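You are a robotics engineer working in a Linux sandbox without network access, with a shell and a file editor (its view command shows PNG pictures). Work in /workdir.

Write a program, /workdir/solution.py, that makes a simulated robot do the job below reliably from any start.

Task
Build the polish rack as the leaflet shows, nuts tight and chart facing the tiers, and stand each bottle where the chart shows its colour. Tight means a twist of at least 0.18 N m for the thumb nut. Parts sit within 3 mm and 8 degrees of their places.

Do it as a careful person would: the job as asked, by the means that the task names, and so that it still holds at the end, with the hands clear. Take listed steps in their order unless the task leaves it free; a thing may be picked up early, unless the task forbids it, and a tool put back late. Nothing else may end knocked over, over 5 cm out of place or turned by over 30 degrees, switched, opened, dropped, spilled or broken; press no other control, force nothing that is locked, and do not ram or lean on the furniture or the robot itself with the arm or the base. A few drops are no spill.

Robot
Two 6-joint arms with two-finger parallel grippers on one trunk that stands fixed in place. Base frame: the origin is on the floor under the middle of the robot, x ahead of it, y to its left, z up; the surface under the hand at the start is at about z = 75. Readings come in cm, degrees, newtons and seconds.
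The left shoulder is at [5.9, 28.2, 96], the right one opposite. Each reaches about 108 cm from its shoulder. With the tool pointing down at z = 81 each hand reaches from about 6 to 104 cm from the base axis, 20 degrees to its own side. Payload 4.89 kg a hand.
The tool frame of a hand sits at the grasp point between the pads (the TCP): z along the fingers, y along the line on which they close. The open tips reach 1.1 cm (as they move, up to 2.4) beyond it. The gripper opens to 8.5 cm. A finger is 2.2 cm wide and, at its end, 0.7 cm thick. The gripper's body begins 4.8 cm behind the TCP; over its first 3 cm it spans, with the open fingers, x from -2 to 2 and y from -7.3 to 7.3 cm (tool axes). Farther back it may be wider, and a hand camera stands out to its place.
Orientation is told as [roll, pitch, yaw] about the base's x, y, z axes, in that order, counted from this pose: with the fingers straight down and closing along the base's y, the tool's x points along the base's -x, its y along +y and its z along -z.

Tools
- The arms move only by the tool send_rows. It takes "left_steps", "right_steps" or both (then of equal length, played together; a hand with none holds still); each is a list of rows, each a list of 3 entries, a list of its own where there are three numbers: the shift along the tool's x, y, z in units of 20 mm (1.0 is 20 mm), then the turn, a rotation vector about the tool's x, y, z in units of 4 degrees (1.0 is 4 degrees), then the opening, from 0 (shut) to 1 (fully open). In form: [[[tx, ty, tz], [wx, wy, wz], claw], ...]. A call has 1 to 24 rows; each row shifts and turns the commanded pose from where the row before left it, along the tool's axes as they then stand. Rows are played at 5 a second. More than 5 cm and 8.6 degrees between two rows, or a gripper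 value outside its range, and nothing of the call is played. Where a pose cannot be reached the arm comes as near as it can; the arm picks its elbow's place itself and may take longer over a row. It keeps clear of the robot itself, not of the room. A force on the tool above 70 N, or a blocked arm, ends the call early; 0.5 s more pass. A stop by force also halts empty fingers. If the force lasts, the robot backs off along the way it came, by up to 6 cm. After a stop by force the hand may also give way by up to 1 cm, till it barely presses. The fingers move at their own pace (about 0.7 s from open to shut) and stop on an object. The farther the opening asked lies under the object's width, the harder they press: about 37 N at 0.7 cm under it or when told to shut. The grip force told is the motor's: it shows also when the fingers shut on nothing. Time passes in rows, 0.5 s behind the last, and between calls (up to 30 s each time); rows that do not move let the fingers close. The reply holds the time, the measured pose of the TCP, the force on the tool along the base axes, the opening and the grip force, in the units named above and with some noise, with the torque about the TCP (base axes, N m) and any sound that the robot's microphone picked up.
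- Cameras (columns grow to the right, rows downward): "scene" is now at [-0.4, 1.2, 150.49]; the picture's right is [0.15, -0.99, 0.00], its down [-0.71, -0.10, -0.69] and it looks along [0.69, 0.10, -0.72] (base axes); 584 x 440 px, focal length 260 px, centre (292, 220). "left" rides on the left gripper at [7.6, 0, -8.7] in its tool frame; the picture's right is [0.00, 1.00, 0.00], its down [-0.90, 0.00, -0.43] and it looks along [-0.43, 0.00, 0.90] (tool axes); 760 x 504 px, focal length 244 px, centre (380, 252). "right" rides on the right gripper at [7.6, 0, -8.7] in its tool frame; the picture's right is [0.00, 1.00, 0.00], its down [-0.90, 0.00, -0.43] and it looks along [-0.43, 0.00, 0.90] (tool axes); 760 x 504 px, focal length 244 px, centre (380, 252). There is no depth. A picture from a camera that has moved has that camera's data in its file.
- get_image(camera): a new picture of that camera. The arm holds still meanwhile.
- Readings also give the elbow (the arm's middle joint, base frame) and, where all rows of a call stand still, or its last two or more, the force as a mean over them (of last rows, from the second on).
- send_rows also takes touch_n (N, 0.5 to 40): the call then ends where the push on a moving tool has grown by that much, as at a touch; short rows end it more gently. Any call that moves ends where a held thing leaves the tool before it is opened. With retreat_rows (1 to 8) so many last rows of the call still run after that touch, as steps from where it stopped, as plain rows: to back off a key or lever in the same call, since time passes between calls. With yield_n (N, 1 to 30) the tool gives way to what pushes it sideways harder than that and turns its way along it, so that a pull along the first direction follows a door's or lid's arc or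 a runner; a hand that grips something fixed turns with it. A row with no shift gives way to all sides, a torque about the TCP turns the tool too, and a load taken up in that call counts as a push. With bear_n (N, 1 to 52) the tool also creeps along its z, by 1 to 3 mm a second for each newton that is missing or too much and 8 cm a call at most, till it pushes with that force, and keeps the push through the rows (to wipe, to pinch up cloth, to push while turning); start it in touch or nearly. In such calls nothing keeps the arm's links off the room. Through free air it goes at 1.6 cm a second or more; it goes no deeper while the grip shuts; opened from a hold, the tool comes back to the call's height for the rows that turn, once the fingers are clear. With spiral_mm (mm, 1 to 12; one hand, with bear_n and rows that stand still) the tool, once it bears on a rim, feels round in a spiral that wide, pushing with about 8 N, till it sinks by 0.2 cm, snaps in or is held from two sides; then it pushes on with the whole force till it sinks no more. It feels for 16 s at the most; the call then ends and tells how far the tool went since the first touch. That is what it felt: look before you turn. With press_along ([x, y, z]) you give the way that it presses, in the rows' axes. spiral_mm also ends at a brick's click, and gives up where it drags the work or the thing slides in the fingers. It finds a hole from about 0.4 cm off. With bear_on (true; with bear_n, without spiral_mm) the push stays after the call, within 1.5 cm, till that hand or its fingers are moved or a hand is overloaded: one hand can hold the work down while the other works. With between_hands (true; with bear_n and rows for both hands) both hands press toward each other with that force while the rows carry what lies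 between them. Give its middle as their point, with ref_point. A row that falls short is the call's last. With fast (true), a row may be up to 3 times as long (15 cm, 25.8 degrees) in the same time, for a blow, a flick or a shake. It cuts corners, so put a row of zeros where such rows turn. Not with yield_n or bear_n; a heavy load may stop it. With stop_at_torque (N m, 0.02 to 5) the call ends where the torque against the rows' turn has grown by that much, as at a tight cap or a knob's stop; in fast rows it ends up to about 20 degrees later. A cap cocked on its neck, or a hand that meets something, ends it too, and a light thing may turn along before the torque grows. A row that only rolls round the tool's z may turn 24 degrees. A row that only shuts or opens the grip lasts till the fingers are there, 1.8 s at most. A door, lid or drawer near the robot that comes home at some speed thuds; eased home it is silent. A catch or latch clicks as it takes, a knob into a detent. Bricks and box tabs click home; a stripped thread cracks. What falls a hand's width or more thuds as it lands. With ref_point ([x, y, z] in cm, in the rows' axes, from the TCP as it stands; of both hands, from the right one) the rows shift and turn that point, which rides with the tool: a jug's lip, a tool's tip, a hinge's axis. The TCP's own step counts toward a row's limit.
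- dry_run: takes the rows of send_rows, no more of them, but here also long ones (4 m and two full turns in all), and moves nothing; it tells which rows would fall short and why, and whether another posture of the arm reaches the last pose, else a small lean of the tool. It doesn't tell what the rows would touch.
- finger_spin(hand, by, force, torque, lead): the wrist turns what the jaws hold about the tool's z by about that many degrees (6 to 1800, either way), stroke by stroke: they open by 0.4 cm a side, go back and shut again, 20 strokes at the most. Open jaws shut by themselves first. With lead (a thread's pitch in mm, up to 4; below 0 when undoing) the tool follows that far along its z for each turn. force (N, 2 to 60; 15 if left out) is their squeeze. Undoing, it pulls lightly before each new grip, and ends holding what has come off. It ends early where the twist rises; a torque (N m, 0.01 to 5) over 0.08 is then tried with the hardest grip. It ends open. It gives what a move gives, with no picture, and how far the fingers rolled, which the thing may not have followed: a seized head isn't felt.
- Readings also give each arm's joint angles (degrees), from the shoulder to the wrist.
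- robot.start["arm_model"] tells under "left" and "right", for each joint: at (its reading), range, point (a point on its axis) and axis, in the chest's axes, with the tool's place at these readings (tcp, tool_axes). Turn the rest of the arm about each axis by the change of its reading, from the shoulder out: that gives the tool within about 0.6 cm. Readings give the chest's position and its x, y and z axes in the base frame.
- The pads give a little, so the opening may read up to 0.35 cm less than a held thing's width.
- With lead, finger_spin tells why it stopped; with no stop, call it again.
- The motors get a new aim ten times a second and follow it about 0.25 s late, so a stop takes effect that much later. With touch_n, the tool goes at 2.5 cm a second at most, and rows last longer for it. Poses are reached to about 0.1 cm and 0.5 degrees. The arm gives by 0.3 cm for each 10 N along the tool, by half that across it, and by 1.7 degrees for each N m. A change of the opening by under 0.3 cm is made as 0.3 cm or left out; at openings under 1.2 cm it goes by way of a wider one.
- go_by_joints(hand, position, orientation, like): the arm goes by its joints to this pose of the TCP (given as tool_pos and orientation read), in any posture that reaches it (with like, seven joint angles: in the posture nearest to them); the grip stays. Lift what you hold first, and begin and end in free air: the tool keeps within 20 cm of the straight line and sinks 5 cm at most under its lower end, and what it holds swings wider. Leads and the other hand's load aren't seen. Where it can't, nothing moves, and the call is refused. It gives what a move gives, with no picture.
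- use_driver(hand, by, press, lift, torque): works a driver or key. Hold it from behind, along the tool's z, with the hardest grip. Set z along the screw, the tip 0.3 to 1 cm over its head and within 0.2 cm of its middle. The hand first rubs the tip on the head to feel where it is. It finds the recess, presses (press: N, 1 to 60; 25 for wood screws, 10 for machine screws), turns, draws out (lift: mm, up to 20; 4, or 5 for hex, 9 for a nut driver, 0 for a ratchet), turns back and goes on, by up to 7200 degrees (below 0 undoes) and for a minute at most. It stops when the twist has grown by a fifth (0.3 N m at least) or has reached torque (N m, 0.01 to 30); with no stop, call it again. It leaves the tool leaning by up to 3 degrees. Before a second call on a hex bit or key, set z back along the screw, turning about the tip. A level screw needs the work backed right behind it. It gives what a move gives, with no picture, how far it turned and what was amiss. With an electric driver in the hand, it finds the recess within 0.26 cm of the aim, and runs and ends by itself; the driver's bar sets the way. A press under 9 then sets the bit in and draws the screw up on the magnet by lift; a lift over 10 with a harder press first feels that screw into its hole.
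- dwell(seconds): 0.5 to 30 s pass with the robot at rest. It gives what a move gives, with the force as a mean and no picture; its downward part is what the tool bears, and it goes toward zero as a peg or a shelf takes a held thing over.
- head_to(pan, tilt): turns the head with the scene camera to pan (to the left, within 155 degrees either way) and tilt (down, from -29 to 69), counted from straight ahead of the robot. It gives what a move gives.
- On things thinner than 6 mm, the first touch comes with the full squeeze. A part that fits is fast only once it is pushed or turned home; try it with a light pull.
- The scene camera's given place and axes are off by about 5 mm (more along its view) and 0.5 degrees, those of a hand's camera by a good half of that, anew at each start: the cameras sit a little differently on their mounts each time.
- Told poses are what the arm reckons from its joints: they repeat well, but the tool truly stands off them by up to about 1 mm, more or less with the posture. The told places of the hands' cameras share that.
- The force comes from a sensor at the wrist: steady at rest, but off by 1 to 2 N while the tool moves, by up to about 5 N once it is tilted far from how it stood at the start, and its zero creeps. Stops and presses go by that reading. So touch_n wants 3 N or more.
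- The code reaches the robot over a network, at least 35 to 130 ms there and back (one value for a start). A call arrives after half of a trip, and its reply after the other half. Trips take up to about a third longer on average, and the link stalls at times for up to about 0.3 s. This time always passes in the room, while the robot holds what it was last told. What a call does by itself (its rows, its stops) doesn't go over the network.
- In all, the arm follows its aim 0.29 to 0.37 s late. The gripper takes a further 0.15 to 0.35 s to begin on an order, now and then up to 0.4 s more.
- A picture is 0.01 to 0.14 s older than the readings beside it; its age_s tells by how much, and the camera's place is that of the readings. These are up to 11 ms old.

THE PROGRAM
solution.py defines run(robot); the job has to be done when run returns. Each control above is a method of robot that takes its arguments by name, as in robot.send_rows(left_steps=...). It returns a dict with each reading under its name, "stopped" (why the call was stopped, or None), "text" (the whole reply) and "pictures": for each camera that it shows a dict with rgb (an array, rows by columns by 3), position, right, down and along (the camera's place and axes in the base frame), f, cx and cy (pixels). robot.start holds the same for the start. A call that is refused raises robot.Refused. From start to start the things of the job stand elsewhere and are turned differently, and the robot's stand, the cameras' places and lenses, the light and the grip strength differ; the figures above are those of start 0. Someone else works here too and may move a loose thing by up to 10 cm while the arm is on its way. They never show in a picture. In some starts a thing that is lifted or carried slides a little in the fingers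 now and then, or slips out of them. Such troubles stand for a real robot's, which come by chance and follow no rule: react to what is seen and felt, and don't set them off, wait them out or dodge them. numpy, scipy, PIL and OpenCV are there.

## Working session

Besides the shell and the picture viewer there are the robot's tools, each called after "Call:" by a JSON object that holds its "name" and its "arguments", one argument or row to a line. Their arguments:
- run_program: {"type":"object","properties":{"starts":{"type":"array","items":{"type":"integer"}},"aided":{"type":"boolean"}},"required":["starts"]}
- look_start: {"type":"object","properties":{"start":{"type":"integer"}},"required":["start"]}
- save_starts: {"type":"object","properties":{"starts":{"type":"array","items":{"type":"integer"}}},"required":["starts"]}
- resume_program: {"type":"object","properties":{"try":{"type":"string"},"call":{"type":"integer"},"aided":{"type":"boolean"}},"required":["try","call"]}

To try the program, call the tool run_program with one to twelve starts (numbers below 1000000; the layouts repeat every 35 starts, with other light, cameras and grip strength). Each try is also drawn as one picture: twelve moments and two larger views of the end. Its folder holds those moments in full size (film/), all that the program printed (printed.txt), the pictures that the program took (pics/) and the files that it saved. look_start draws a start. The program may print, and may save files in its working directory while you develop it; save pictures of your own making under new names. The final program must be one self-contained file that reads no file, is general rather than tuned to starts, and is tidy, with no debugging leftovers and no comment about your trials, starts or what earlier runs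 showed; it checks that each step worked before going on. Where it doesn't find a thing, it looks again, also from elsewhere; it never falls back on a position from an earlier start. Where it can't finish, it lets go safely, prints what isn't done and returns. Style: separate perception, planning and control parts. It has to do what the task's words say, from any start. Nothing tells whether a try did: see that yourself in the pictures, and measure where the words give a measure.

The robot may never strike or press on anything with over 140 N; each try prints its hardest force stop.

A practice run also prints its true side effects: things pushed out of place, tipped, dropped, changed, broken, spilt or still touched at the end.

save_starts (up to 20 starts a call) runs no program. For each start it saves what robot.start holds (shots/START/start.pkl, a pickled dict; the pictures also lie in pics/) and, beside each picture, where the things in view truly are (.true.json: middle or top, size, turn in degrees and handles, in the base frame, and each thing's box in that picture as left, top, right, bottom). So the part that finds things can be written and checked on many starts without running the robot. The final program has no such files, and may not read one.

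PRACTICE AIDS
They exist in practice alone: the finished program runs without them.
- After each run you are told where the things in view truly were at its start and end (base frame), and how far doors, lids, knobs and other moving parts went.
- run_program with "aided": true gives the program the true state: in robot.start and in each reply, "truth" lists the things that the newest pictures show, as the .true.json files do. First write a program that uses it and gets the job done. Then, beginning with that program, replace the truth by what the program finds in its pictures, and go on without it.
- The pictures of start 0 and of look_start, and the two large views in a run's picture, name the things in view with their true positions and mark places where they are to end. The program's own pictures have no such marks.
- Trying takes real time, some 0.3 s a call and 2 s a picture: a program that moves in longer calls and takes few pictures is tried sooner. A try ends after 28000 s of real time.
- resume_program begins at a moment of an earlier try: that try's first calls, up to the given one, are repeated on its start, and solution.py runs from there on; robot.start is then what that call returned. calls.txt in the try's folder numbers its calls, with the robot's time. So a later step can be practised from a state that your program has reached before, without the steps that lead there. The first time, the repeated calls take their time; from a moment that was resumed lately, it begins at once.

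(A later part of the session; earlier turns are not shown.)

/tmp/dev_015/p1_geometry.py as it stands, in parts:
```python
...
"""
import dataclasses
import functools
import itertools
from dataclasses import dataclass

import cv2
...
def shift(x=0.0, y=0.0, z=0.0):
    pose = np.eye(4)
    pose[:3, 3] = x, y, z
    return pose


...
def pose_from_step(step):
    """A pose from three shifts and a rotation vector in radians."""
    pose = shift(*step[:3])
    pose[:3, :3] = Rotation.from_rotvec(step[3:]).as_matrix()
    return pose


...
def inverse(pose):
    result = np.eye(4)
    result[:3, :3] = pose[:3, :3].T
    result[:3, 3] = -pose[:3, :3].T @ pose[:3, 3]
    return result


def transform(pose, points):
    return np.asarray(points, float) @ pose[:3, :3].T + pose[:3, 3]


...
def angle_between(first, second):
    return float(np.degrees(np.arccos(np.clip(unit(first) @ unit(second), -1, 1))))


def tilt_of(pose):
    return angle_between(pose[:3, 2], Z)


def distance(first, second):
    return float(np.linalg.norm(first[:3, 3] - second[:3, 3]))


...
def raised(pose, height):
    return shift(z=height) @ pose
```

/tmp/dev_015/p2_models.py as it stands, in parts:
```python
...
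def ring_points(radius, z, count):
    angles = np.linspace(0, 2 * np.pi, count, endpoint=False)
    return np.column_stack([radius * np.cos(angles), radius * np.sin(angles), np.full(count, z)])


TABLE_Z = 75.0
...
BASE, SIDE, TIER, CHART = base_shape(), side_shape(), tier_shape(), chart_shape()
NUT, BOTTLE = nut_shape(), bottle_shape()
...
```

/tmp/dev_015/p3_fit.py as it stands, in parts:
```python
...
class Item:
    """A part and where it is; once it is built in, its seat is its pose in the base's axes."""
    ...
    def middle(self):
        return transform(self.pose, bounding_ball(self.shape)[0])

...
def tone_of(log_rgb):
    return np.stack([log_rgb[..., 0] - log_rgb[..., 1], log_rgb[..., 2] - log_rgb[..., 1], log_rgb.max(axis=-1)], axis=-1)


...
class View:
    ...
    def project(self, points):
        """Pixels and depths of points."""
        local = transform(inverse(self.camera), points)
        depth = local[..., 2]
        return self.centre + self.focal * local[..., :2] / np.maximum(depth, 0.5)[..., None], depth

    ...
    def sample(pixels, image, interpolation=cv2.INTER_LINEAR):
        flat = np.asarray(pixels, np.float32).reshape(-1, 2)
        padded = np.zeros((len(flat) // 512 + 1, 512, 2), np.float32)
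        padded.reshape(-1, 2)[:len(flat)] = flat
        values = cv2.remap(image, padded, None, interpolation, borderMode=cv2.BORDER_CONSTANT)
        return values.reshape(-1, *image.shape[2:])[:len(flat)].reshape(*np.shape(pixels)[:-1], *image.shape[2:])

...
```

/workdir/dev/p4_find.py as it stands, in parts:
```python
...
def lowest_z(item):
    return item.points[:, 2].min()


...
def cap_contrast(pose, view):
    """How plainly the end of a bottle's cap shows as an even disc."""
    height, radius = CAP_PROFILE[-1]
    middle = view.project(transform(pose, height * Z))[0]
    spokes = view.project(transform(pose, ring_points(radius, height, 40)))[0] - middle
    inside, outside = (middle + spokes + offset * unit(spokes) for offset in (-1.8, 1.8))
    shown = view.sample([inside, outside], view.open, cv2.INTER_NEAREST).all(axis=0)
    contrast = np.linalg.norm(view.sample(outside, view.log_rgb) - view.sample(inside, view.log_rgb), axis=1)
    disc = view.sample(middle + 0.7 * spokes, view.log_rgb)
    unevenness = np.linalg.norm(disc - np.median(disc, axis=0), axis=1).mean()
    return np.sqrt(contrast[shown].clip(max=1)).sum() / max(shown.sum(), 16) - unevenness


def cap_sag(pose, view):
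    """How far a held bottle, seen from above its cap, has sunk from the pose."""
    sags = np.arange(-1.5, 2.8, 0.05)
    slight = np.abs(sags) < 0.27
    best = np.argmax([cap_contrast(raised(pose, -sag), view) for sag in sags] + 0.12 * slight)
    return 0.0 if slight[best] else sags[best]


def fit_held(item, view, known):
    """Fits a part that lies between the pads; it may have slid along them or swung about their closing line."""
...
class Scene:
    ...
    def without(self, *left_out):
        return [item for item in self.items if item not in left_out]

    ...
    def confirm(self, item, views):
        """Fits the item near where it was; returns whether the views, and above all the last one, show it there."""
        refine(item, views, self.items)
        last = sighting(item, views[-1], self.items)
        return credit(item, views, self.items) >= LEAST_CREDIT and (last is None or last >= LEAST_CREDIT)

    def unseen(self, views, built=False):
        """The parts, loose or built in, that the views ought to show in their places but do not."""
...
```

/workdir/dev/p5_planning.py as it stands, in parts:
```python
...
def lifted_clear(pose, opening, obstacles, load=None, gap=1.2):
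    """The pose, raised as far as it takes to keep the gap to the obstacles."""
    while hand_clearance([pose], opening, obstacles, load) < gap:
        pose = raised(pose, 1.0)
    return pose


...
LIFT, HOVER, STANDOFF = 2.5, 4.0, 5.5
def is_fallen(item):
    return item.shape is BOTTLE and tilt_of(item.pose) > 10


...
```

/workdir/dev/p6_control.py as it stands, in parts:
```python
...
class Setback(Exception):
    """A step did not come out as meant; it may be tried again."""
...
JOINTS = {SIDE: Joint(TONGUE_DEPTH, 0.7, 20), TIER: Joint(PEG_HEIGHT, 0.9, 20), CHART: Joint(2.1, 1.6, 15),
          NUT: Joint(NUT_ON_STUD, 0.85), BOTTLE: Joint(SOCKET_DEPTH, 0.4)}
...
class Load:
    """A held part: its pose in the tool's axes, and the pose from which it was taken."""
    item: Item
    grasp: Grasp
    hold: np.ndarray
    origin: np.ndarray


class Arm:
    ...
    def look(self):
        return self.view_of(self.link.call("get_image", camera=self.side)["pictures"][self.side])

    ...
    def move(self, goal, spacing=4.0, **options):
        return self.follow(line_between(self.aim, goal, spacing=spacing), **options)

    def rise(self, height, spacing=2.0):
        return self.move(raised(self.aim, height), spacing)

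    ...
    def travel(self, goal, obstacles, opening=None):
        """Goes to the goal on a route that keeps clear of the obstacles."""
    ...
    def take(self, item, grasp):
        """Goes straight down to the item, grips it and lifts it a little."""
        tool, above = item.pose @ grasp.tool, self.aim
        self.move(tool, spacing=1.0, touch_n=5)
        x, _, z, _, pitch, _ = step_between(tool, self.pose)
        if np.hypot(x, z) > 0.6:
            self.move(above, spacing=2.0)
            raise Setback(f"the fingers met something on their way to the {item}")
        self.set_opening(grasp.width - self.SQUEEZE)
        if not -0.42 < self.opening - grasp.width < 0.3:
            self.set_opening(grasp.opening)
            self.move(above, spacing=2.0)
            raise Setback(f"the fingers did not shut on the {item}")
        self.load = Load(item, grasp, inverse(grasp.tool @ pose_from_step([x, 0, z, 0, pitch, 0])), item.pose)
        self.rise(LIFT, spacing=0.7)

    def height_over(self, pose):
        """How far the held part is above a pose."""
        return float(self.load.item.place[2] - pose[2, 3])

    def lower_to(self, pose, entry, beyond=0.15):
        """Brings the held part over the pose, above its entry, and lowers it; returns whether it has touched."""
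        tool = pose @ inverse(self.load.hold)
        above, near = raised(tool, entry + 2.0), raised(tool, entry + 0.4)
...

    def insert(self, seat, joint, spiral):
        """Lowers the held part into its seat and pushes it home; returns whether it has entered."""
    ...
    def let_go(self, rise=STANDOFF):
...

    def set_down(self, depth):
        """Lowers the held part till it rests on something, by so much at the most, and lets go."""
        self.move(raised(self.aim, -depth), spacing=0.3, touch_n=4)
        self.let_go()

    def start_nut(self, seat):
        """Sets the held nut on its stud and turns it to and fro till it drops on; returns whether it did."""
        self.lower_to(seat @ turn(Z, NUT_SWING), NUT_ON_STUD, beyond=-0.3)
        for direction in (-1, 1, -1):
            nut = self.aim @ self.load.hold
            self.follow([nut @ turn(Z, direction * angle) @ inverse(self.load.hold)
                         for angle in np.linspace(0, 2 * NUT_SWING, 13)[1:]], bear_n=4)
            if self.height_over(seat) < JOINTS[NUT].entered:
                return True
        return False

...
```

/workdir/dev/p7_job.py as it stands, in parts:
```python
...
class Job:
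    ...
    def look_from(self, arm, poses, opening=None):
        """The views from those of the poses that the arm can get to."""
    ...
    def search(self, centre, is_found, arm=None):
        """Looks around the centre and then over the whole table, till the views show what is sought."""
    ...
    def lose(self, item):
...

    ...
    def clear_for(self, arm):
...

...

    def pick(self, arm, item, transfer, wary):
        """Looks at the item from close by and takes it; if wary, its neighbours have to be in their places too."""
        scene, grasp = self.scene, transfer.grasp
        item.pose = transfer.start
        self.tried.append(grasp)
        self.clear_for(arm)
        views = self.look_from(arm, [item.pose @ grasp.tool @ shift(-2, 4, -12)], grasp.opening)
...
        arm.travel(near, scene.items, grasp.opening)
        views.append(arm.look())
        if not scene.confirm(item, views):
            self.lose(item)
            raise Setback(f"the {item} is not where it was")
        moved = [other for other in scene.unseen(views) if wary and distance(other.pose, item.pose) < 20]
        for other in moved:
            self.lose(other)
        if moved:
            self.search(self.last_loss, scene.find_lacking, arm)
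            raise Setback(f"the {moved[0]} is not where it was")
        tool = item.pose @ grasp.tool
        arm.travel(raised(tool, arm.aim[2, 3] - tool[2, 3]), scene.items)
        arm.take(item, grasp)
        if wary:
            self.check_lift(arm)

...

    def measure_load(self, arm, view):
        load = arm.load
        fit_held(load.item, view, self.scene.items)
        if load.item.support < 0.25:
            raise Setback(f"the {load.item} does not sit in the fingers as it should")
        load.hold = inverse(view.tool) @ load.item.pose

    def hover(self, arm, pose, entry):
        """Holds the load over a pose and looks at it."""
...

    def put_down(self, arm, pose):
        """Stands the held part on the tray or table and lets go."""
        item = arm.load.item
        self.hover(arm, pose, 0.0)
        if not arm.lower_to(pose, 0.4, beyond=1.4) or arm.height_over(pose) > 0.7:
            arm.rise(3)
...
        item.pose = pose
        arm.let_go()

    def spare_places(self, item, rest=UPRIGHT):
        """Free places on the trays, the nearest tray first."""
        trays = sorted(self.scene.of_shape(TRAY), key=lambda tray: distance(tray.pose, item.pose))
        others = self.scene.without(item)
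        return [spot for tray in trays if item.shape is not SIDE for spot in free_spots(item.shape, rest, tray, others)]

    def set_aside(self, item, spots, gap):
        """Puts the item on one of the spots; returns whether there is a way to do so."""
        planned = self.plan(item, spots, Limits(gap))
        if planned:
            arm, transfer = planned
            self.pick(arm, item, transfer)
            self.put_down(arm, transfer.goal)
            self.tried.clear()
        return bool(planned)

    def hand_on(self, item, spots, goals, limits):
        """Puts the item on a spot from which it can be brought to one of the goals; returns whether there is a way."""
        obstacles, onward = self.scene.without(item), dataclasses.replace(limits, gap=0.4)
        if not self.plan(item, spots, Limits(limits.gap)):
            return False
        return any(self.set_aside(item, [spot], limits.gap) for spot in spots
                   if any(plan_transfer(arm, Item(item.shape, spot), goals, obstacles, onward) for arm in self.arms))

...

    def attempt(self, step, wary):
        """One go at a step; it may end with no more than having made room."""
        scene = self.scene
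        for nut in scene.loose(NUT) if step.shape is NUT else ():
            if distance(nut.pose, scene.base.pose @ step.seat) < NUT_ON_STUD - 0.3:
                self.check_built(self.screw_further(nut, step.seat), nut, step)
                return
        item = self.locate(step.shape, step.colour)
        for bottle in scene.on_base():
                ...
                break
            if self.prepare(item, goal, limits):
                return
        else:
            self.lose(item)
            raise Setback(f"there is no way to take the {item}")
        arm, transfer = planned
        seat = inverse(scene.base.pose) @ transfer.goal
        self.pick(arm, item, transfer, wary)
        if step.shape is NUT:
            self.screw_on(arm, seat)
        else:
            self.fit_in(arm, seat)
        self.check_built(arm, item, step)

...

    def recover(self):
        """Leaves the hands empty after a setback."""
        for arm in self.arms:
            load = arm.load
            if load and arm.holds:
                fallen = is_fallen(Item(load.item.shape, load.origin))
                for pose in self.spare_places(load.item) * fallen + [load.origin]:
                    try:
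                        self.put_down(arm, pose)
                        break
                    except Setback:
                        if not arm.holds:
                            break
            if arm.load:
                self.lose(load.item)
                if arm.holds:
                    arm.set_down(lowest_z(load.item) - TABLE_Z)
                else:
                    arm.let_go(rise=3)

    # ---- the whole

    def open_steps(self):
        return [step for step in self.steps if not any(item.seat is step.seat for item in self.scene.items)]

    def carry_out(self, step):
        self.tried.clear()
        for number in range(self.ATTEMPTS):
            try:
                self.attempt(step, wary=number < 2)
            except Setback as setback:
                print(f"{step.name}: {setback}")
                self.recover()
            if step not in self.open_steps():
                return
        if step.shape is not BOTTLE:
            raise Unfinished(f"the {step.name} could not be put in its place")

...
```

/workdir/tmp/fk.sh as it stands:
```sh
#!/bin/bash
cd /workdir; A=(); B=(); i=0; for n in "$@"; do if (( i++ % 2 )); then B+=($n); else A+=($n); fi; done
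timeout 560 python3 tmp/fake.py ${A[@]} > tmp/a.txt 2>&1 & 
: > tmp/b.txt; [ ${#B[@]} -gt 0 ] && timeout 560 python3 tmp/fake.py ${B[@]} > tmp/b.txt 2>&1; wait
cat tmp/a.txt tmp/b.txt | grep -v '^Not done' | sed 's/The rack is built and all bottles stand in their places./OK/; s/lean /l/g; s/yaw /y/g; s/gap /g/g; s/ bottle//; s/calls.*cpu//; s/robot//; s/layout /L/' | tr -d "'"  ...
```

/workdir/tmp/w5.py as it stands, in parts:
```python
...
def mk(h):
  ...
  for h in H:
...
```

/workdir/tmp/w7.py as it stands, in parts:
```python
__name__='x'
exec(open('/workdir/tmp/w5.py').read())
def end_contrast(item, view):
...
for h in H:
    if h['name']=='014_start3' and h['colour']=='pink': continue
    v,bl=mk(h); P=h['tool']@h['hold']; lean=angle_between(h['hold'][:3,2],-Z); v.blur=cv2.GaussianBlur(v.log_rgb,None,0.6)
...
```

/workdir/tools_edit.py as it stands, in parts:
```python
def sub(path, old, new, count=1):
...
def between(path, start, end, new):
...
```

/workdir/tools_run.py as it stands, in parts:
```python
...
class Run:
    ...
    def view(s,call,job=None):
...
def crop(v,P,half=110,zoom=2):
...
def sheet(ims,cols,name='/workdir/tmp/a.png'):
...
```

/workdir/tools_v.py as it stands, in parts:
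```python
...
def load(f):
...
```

```bash
cd /workdir && python3 - <<'E'
exec(open('tools_edit.py').read())
between('p6_control.py','    def set_down(self, depth):','    def start_nut','''    def sink(self, depth):
        """Goes down till the hand or its load rests on something, by so much at the most."""
        self.move(raised(self.aim, -depth), spacing=0.3, touch_n=4)

''')
between('p7_job.py','    def pick(self, arm, item, transfer, wary):','    def measure_load','''    def pick(self, arm, item, transfer):
        """Looks at the item from close by and takes it; at the first tries, with all the checks."""
        scene, grasp, wary = self.scene, transfer.grasp, len(self.tried) < 2
        item.pose = transfer.start
        self.tried.append(grasp)
        self.clear_for(arm)
        views = self.look_from(arm, [item.pose @ grasp.tool @ shift(-2, 4, -12)], grasp.opening)
        near = lifted_clear(item.pose @ grasp.tool @ shift(z=-STANDOFF), grasp.opening, scene.items)
        arm.travel(near, scene.items, grasp.opening)
        views.append(arm.look())
        if not scene.confirm(item, views):
            self.lose(item)
            raise Setback(f"the {item} is not where it was")
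        if wary:
            self.check_neighbours(arm, item, views)
        tool = item.pose @ grasp.tool
        arm.travel(raised(tool, arm.aim[2, 3] - tool[2, 3]), scene.items)
        arm.take(item, grasp)
        if wary:
            self.check_lift(arm)

    def check_neighbours(self, arm, item, views):
        """Finds the things near the item again if they are not in their places."""
        moved = [other for other in self.scene.unseen(views) if distance(other.pose, item.pose) < 20]
        for other in moved:
            self.lose(other)
        if moved:
            self.search(self.last_loss, self.scene.find_lacking, arm)
            raise Setback(f"the {moved[0]} is not where it was")

    def check_lift(self, arm):
        """Looks whether the load has come up with the hand; if it has stayed behind, it is put back."""
        item, origin = arm.load.item, arm.load.origin
        seen = Item(item.shape, item.pose)
        fit_held(seen, arm.look(), self.scene.without(item))
        if item.middle[2] - seen.middle[2] > 0.9:
            arm.sink(LIFT + 0.2)
            arm.let_go()
            item.pose = origin
            raise Setback(f"the {item} has slid in the fingers")

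''')
between('p7_job.py','    def put_down(self, arm, pose):','    def spare_places','''    def put_down(self, arm, pose):
        """Stands the held part on a tray or the table, or a side in its holder, and lets go."""
        item = arm.load.item
        self.hover(arm, pose, 0.0)
        if item.shape is SIDE:
            rests = arm.insert(pose, JOINTS[SIDE], spiral=5)
        else:
            rests = arm.lower_to(pose, 0.4, beyond=1.4) and arm.height_over(pose) < 0.7
        if not rests:
            arm.rise(3)
            raise Setback(f"the {item} does not come to rest where it should")
        arm.let_go()
        item.pose = pose

''')
between('p7_job.py','    def recover(self):','    # ---- the whole','''    def put_back(self, arm):
        """Puts the load down where it came from or on a free spot; failing that, it is lowered till it rests."""
        item, origin = arm.load.item, arm.load.origin
        spots = self.spare_places(item)
        for spot in spots + [origin] if is_fallen(Item(item.shape, origin)) else [origin] + spots:
            with contextlib.suppress(Setback):
                if arm.holds:
                    self.put_down(arm, spot)
        with contextlib.suppress(Setback):
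            if arm.holds:
                arm.sink(lowest_z(item) - TABLE_Z)

    def recover(self):
        """Leaves the hands empty after a setback."""
        for arm in self.arms:
            if arm.holds:
                self.put_back(arm)
            if arm.load:
                self.lose(arm.load.item)
                arm.let_go(rise=3)

''')
sub('p7_job.py',"def attempt(self, step, wary):","def attempt(self, step):")
sub('p7_job.py',"self.pick(arm, item, transfer, wary)","self.pick(arm, item, transfer)")
sub('p7_job.py',"""        for number in range(self.ATTEMPTS):
            try:
                self.attempt(step, wary=number < 2)""","""        for _ in range(self.ATTEMPTS):
            try:
                self.attempt(step)""")
sub('p1_geometry.py',"import dataclasses\nimport functools\nimport itertools\nfrom dataclasses import dataclass\n","import contextlib\nimport functools\nimport itertools\nfrom dataclasses import dataclass, replace\n")
sub('p7_job.py',"dataclasses.replace","replace")
E
./build.sh; cat > tmp/w9.py <<'E'
__name__='x'
exec(open('/workdir/tmp/w5.py').read())
o=[]
for h in H:
    if h['name']=='014_start3' and h['colour']=='pink': continue
    v,bl=mk(h); P=h['tool']@h['hold']; lean=angle_between(h['hold'][:3,2],-Z)
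    it=Item(BOTTLE,P,h['colour']); t=time.time(); fit_held(it,v,bl); e=h['loc']-transform(inverse(h['tool'])@it.pose,(0,0,3.6))
    if lean>30 or np.abs(e).max()>0.2 or distance(P,it.pose)>0.2 or it.support<0.45: o.append(f"{h['name'][4:].replace('start','')}:{h['c']} {h['colour'][:3]} l{lean:.0f} e{e.round(1).tolist()} d{distance(P,it.pose):.1f} t{tilt_of(it.pose):.0f}/{h['tilt']} s{it.support:.2f} {time.time()-t:.1f}s")
for i in range(0,len(o),3): print(' | '.join(o[i:i+3]))
E
python3 tmp/w9.py
```

```text
2393 solution.py
67:317 bla l60 e[0.1, 0.1, -0.1] d0.4 t9/10 s0.90 1.4s | 67:392 tea l60 e[-0.1, 0.0, 0.3] d0.0 t0/1 s0.72 0.1s | 67:480 tea l25 e[0.3, -0.1, -0.1] d0.6 t0/2 s0.50 0.1s
36:42 pur l45 e[0.1, 0.0, 0.1] d0.2 t0/1 s0.96 1.3s | 36:320 pin l12 e[0.2, 0.0, 1.1] d1.1 t0/0 s0.40 0.1s | 36:401 pur l0 e[-0.1, -0.1, 0.1] d0.0 t0/1 s0.42 0.1s
36:416 blu l90 e[-0.1, -0.0, 0.1] d0.2 t86/89 s0.88 1.5s | 36:439 blu l60 e[0.2, 0.1, -0.1] d0.3 t2/1 s0.97 1.5s | 36:499 yel l45 e[-0.1, -0.0, 0.4] d0.0 t0/1 s0.64 1.6s
64:393 pin l12 e[0.3, -0.2, 1.2] d1.1 t0/0 s0.42 0.1s | 64:424 blu l12 e[0.0, -0.1, -0.0] d0.0 t0/1 s0.39 0.1s | 64:439 tea l45 e[-0.1, -0.2, 0.0] d0.2 t1/0 s0.85 1.6s
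64:497 gre l25 e[-0.3, -0.0, 0.0] d0.0 t0/2 s0.34 0.1s | 64:529 yel l45 e[-0.0, -0.2, 0.1] d0.2 t2/1 s0.89 1.5s | 64:558 ora l90 e[-0.0, -0.1, -0.0] d0.5 t86/90 s0.81 1.6s
64:572 ora l60 e[0.0, -0.1, -0.0] d0.1 t2/1 s0.78 1.6s | 64:601 red l0 e[-0.2, -0.0, 0.1] d2.3 t0/2 s0.55 0.1s | 38:41 ora l45 e[-0.0, 0.1, 0.0] d0.1 t0/2 s0.94 0.1s
38:333 pin l12 e[0.1, -0.0, 1.0] d1.0 t0/0 s0.44 0.1s | 38:348 pur l90 e[-0.1, -0.0, 0.0] d0.4 t87/89 s0.97 1.6s | 4:402 bla l12 e[-0.0, -0.1, 0.1] d0.0 t0/2 s0.39 0.1s
4:451 blu l12 e[-0.1, 0.0, 0.1] d0.0 t0/1 s0.44 0.1s | 4:467 tea l0 e[-0.1, -0.1, -0.0] d0.0 t0/1 s0.42 0.1s | 4:483 gre l0 e[-0.0, -0.1, 0.1] d0.0 t0/1 s0.43 0.1s
4:531 red l0 e[-0.0, -0.1, 0.0] d0.0 t0/2 s0.40 0.1s | 32:332 pin l12 e[0.1, -0.0, 0.3] d0.0 t0/0 s0.47 0.1s | 32:381 tea l60 e[-0.0, 0.0, 0.2] d0.0 t0/1 s0.74 0.1s
32:428 tea l0 e[0.1, 0.1, 0.0] d0.0 t0/1 s0.43 0.1s | 3:42 ora l45 e[0.1, 0.0, 0.1] d0.1 t0/2 s0.90 1.5s
```

```bash
cd /workdir && cat > tmp/w3.py <<'E'
__name__='x'
exec(open('/workdir/tmp/w5.py').read())
ims=[]
for h in H:
  if (h['name'][9:],h['c']) in [('36',320),('64',393),('38',333),('36',337)]:
    v,bl=mk(h); P=h['tool']@h['hold']
    px=v.project(transform(P,ring_points(0.77,7.17,16)))[0].round().astype(int); v.rgb[px[:,1],px[:,0]]=(0,255,0)
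    ims.append(crop(v,transform(P,(0,0,7)),half=50,zoom=3))
sheet(ims,4)
E
python3 tmp/w3.py
```

```text
(no output)
```

View /workdir/tmp/a.png

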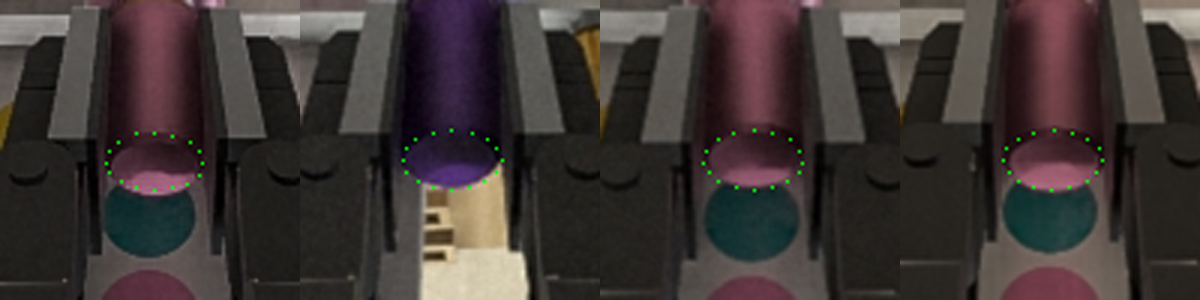

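```bash
cd /workdir && python3 - <<'E'
exec(open('tools_edit.py').read())
sub('p4_find.py',"""    disc = view.sample(middle + 0.7 * spokes, view.log_rgb)
""","""    disc = tone_of(view.sample(middle + 0.7 * spokes, view.log_rgb)) * (1, 1, 0.7)
""")
sub('p4_find.py',"""    sags = np.arange(-1.5, 2.8, 0.05)
    slight = np.abs(sags) < 0.27
""","""    sags = np.arange(-0.25, 2.8, 0.05)
    slight = sags < 0.27
""")
sub('p6_control.py','''    """A held part: its pose in the tool's axes, and the pose from which it was taken."""
    item: Item
    grasp: Grasp
    hold: np.ndarray
    origin: np.ndarray
''','''    """A held part: the pose from which it was taken, and its pose in the tool's axes, then and now."""
    item: Item
    grasp: Grasp
    origin: np.ndarray
    first_hold: np.ndarray
    hold: np.ndarray
''')
sub('p6_control.py',"""        self.load = Load(item, grasp, inverse(grasp.tool @ pose_from_step([x, 0, z, 0, pitch, 0])), item.pose)
""","""        hold = inverse(grasp.tool @ pose_from_step([x, 0, z, 0, pitch, 0]))
        self.load = Load(item, grasp, item.pose, hold, hold)
""")
sub('p7_job.py',"""        load = arm.load
        fit_held(""","""        load = arm.load
        load.item.pose = view.tool @ load.first_hold
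        fit_held(""")
E
./build.sh; python3 tmp/w9.py | tr '|' '\n' | grep -v "l[4-9][05]"| paste - - - ; sed -i 's/^def end_contrast.*/def end_contrast(item,view): return cap_contrast(item.pose,view),0\ndef _old(item,view):/' tmp/w7.py; python3 tmp/w7.py | tr '|' '\n' | awk '{split($NF,a,"/"); if (a[1]-a[2]<15) print}' | paste - - -
```

```text
2396 solution.py
 67:480 tea l25 e[0.4, -0.1, -0.2] d0.6 t0/2 s0.50 0.1s	 36:401 pur l0 e[-0.1, -0.1, 0.1] d0.0 t0/1 s0.42 0.1s 	 64:424 blu l12 e[0.0, -0.1, -0.0] d0.0 t0/1 s0.39 0.1s
 64:497 gre l25 e[-0.3, -0.0, 0.0] d0.0 t0/2 s0.34 0.1s 	 64:601 red l0 e[-0.2, -0.0, 0.1] d2.3 t0/2 s0.57 0.1s	 4:402 bla l12 e[-0.0, -0.1, 0.1] d0.0 t0/2 s0.39 0.1s
4:451 blu l12 e[-0.1, 0.0, 0.1] d0.0 t0/1 s0.44 0.1s 	 4:467 tea l0 e[-0.1, -0.1, -0.0] d0.0 t0/1 s0.42 0.1s 	 4:483 gre l0 e[-0.0, -0.1, 0.1] d0.0 t0/1 s0.43 0.1s
4:531 red l0 e[-0.0, -0.1, 0.0] d0.0 t0/2 s0.40 0.1s 	 32:332 pin l12 e[0.1, -0.0, 0.3] d0.0 t0/0 s0.47 0.1s 	32:428 tea l0 e[0.1, 0.1, 0.0] d0.0 t0/1 s0.43 0.1s 
 67:436 tea l25 e0.1 0.10 52/46 	 67:480 tea l25 e0.4 0.65 41/38	 67:509 gre l0 e0.0 -0.05 61/47 
 36:320 pin l12 e-0.0 -0.10 54/48 	 36:337 pur l12 e0.0 -0.00 46/44	 36:453 blu l12 e0.0 -0.10 60/49 
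 36:513 yel l12 e0.0 -0.05 59/45 	 64:393 pin l12 e0.2 -0.00 58/48 	38:333 pin l12 e0.0 -0.10 60/48 
4:467 tea l0 e-0.0 -0.00 52/43 	 4:483 gre l0 e0.1 -0.15 58/47 	 4:499 yel l12 e-0.0 -0.20 62/51 
 4:515 ora l0 e-0.0 -0.15 53/41	4:531 red l0 e0.0 -0.00 48/40 	 3:530 yel l12 e-0.1 -0.10 57/47 
```

```bash
cd /workdir && python3 - <<'E'
import pickle,glob,re
for f in sorted(glob.glob('/workdir/runs/01[345]*/tape.pkl')):
    T=pickle.load(open(f,'rb'))
    for c,(n,k,r) in enumerate(T):
        if 'spiral_mm' in k and isinstance(r,dict):
            ls=[l for l in r['text'].split('\n') if not re.match(r'(left|right)_|time|chest|head|(left|right) joints',l)]
            print(f[14:25],c,round(r['time']-T[c-1][2].get('time',0)),' '.join(ls)[:170])
E
tmp/fk.sh 1 3 11 22 29 32 2 18 26 31 21 17
```

```text
013_start0/ 62 18 the left tool went since the first touch: [0.0, -0.27, -0.13]
013_start0/ 108 18 the left tool went since the first touch: [0.09, 0.09, -0.01]
013_start2/ 45 5 the left tool went since the first touch: [0.05, -0.04, -0.91] stopped in row 3 (left hand): it sank and bears again, or is held from two sides; the commanded pose is now
013_start4/ 61 18 the left tool went since the first touch: [-0.12, 0.08, -0.31]
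013_start5/ 61 18 the left tool went since the first touch: [-0.14, 0.17, -0.12]
013_start5/ 308 17 the right tool went since the first touch: [0.01, -0.16, -0.25]
013_start5/ 315 18 the right tool went since the first touch: [0.03, 0.15, -0.05]
013_start5/ 331 18 the right tool went since the first touch: [0.01, 0.18, -0.02]
013_start5/ 377 18 the right tool went since the first touch: [-0.19, -0.13, -0.07]
013_start5/ 393 18 the right tool went since the first touch: [-0.03, 0.14, -0.04]
013_start5/ 409 17 the right tool went since the first touch: [0.09, -0.01, -0.07]
013_start5/ 416 17 the right tool went since the first touch: [-0.03, -0.14, -0.14]
013_start5/ 423 17 the right tool went since the first touch: [-0.02, -0.22, -0.14]
013_start5/ 444 17 the right tool went since the first touch: [0.08, -0.14, -0.13]
013_start5/ 451 18 the right tool went since the first touch: [-0.05, -0.26, -0.07]
013_start5/ 467 17 the right tool went since the first touch: [0.04, -0.1, -0.17]
013_start5/ 474 17 the right tool went since the first touch: [0.08, -0.57, -0.36]
014_start1/ 61 8 the left tool went since the first touch: [-0.06, 0.1, -1.3] stopped in row 3 (left hand): it sank and bears again, or is held from two sides; the commanded pose is now t
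014_start1/ 79 4 the left tool went since the first touch: [0.08, -0.1, -1.7] stopped in row 3 (left hand): it sank and bears again, or is held from two sides; the commanded pose is now t
014_start3/ 61 8 the left tool went since the first touch: [0.09, -0.11, -1.13] stopped in row 3 (left hand): it sank and bears again, or is held from two sides; the commanded pose is now
014_start3/ 149 4 the right tool went since the first touch: [0.07, 0.07, -1.84] stopped in row 3 (right hand): it sank and bears again, or is held from two sides; the commanded pose is no
014_start32 351 18 the right tool went since the first touch: [-0.3, -0.08, -0.04]
014_start32 384 17 the right tool went since the first touch: [-0.07, 0.05, -0.16]
014_start32 391 17 the right tool went since the first touch: [-0.35, -0.33, -0.15]
014_start32 398 17 the right tool went since the first touch: [-0.05, 0.5, -0.05]
014_start4/ 437 18 the right tool went since the first touch: [-0.12, -0.05, -0.3]
015_start36 60 4 the left tool went since the first touch: [-0.07, -0.14, -0.93] stopped in row 3 (left hand): it sank and bears again, or is held from two sides; the commanded pose is no
015_start36 340 17 the left tool went since the first touch: [0.02, 0.18, -0.54]
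015_start36 347 17 the left tool went since the first touch: [0.34, 0.39, -0.3]
015_start36 354 17 the left tool went since the first touch: [-0.47, -0.33, -0.67]
015_start38 75 3 the left tool went since the first touch: [-0.07, 0.32, -0.55] stopped in row 3 (left hand): it sank and bears again, or is held from two sides; the commanded pose is now
015_start64 471 17 the right tool went since the first touch: [0.1, -0.05, -0.5]
015_start64 604 18 the right tool went since the first touch: [0.17, -0.01, -0.33]
015_start67 409 17 the right tool went since the first touch: [-0.04, -0.08, -0.44]
015_start67 453 17 the right tool went since the first touch: [0.09, 0.08, -0.3]

L1 | r:purple 76>0@57,21 l45 |right side: the purple does not come to rest where it should | r:purple 76>0@57,21 l45 | r:purple 76>0@71,25 l45 | r:purple 76>0@65,24 l45 | r:purple 76>0@69,-12 l45 | r:purple 76>0@54,-12 l45 | r:purple 76>0@61,-18 l45 | r:purple 76>0@61,-29 l45 | r:purple 76>76@68,-8 l31 |Traceback (most recent call last): | File "/workdir/tmp/fake.py", line 64, in <module> | print(layout,n); t0=time.time(); f=Fake(n); run(f); print(f {f.t:.0f}s {time.time()-t0:.0f}s,flush=True) | ~~~^^^ | File "/workdir/dev/p7_job.py", line 479, in run | stage() | ~~~~~^^ | File "/workdir/dev/p7_job.py", line 464, in work | self.carry_out(step) | ~~~~~~~~~~~~~~^^^^^^ | File "/workdir/dev/p7_job.py", line 441, in carry_out | self.attempt(step) | ~~~~~~~~~~~~^^^^^^ | File "/workdir/dev/p7_job.py", line 392, in attempt | self.check_built(arm, item, step) | ~~~~~~~~~~~~~~~~^^^^^^^^^^^^^^^^^ | File "/workdir/dev/p7_job.py", line 401, in check_built | if (sighting(item, views[0], scene.items, leeway=0.27) or 0) < 0.45: | ~~~~~~~~^^^^^^^^^^^^^^^^^^^^^^^^^^^^^^^^^^^^^^^^^^ |TypeError: <lambda>() got an unexpected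 keyword argument leeway
L3 | r:orange 78>0@49,16 l45 |right side: the orange does not come to rest where it should | r:orange 78>0@49,16 l45 | r:orange 78>0@53,19 l45 | r:orange 78>0@49,-17 l45 | TRAVEL hover ([51.8, 19.3, 81.7], 2, [2.0, -45.0, 0.0]) ([47.0, -17.0, 84.1], 0, [-0.0, -45.0, 0.0]) [53.0, 49.0, 91.0, 172.0, 123.0, 41.0] None |Stopped: x. | r:orange 78>0@49,16 l45 | r:orange 78>0@53,19 l45 | r:orange 78>0@49,-17 l45 | TRAVEL hover ([51.8, 19.3, 81.7], 2, [2.0, -45.0, 0.0]) ([47.0, -17.0, 84.1], 0, [-0.0, -45.0, 0.0]) [53.0, 49.0, 91.0, 172.0, 123.0, 41.0] None |Stopped: x. | 84s 3s
L22 |Traceback (most recent call last): | File "/workdir/tmp/fake.py", line 64, in <module> | print(layout,n); t0=time.time(); f=Fake(n); run(f); print(f {f.t:.0f}s {time.time()-t0:.0f}s,flush=True) | ~~~^^^ | File "/workdir/dev/p7_job.py", line 479, in run | stage() | ~~~~~^^ | File "/workdir/dev/p7_job.py", line 464, in work | self.carry_out(step) | ~~~~~~~~~~~~~~^^^^^^ | File "/workdir/dev/p7_job.py", line 441, in carry_out | self.attempt(step) | ~~~~~~~~~~~~^^^^^^ | File "/workdir/dev/p7_job.py", line 392, in attempt | self.check_built(arm, item, step) | ~~~~~~~~~~~~~~~~^^^^^^^^^^^^^^^^^ | File "/workdir/dev/p7_job.py", line 401, in check_built | if (sighting(item, views[0], scene.items, leeway=0.27) or 0) < 0.45: | ~~~~~~~~^^^^^^^^^^^^^^^^^^^^^^^^^^^^^^^^^^^^^^^^^^ |TypeError: <lambda>() got an unexpected keyword argument leeway
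```

```bash
cd /workdir && ls && cat build.sh && wc -l dev/*.py
```

```text
__pycache__
build.sh
dev
devlib.py
pics
runs
shots
solution.py
start0
tmp
tools_ba.py
tools_edit.py
tools_mont.py
tools_run.py
tools_v.py
#!/bin/bash
# usage: build.sh [extra dev files...]   (none: the final program)
cd /workdir
if [ $# -eq 0 ]; then cat dev/p[0-9]*.py > solution.py; else cat dev/p[0-9]*.py "$@" dev/tape.py > solution.py; fi
python3 -m py_compile solution.py && wc -l solution.py
     1 dev/armmodel.py
    25 dev/e1.py
    27 dev/e2.py
    25 dev/e3.py
    66 dev/e4.py
    55 dev/e5.py
    29 dev/e6.py
    36 dev/e7.py
    14 dev/e8.py
    16 dev/ecommon.py
    56 dev/elog.py
    48 dev/lib0.py
   120 dev/p1_geometry.py
   297 dev/p2_models.py
   292 dev/p3_fit.py
   590 dev/p4_find.py
   344 dev/p5_planning.py
   270 dev/p6_control.py
   483 dev/p7_job.py
    36 dev/tape.py
  2830 total
```

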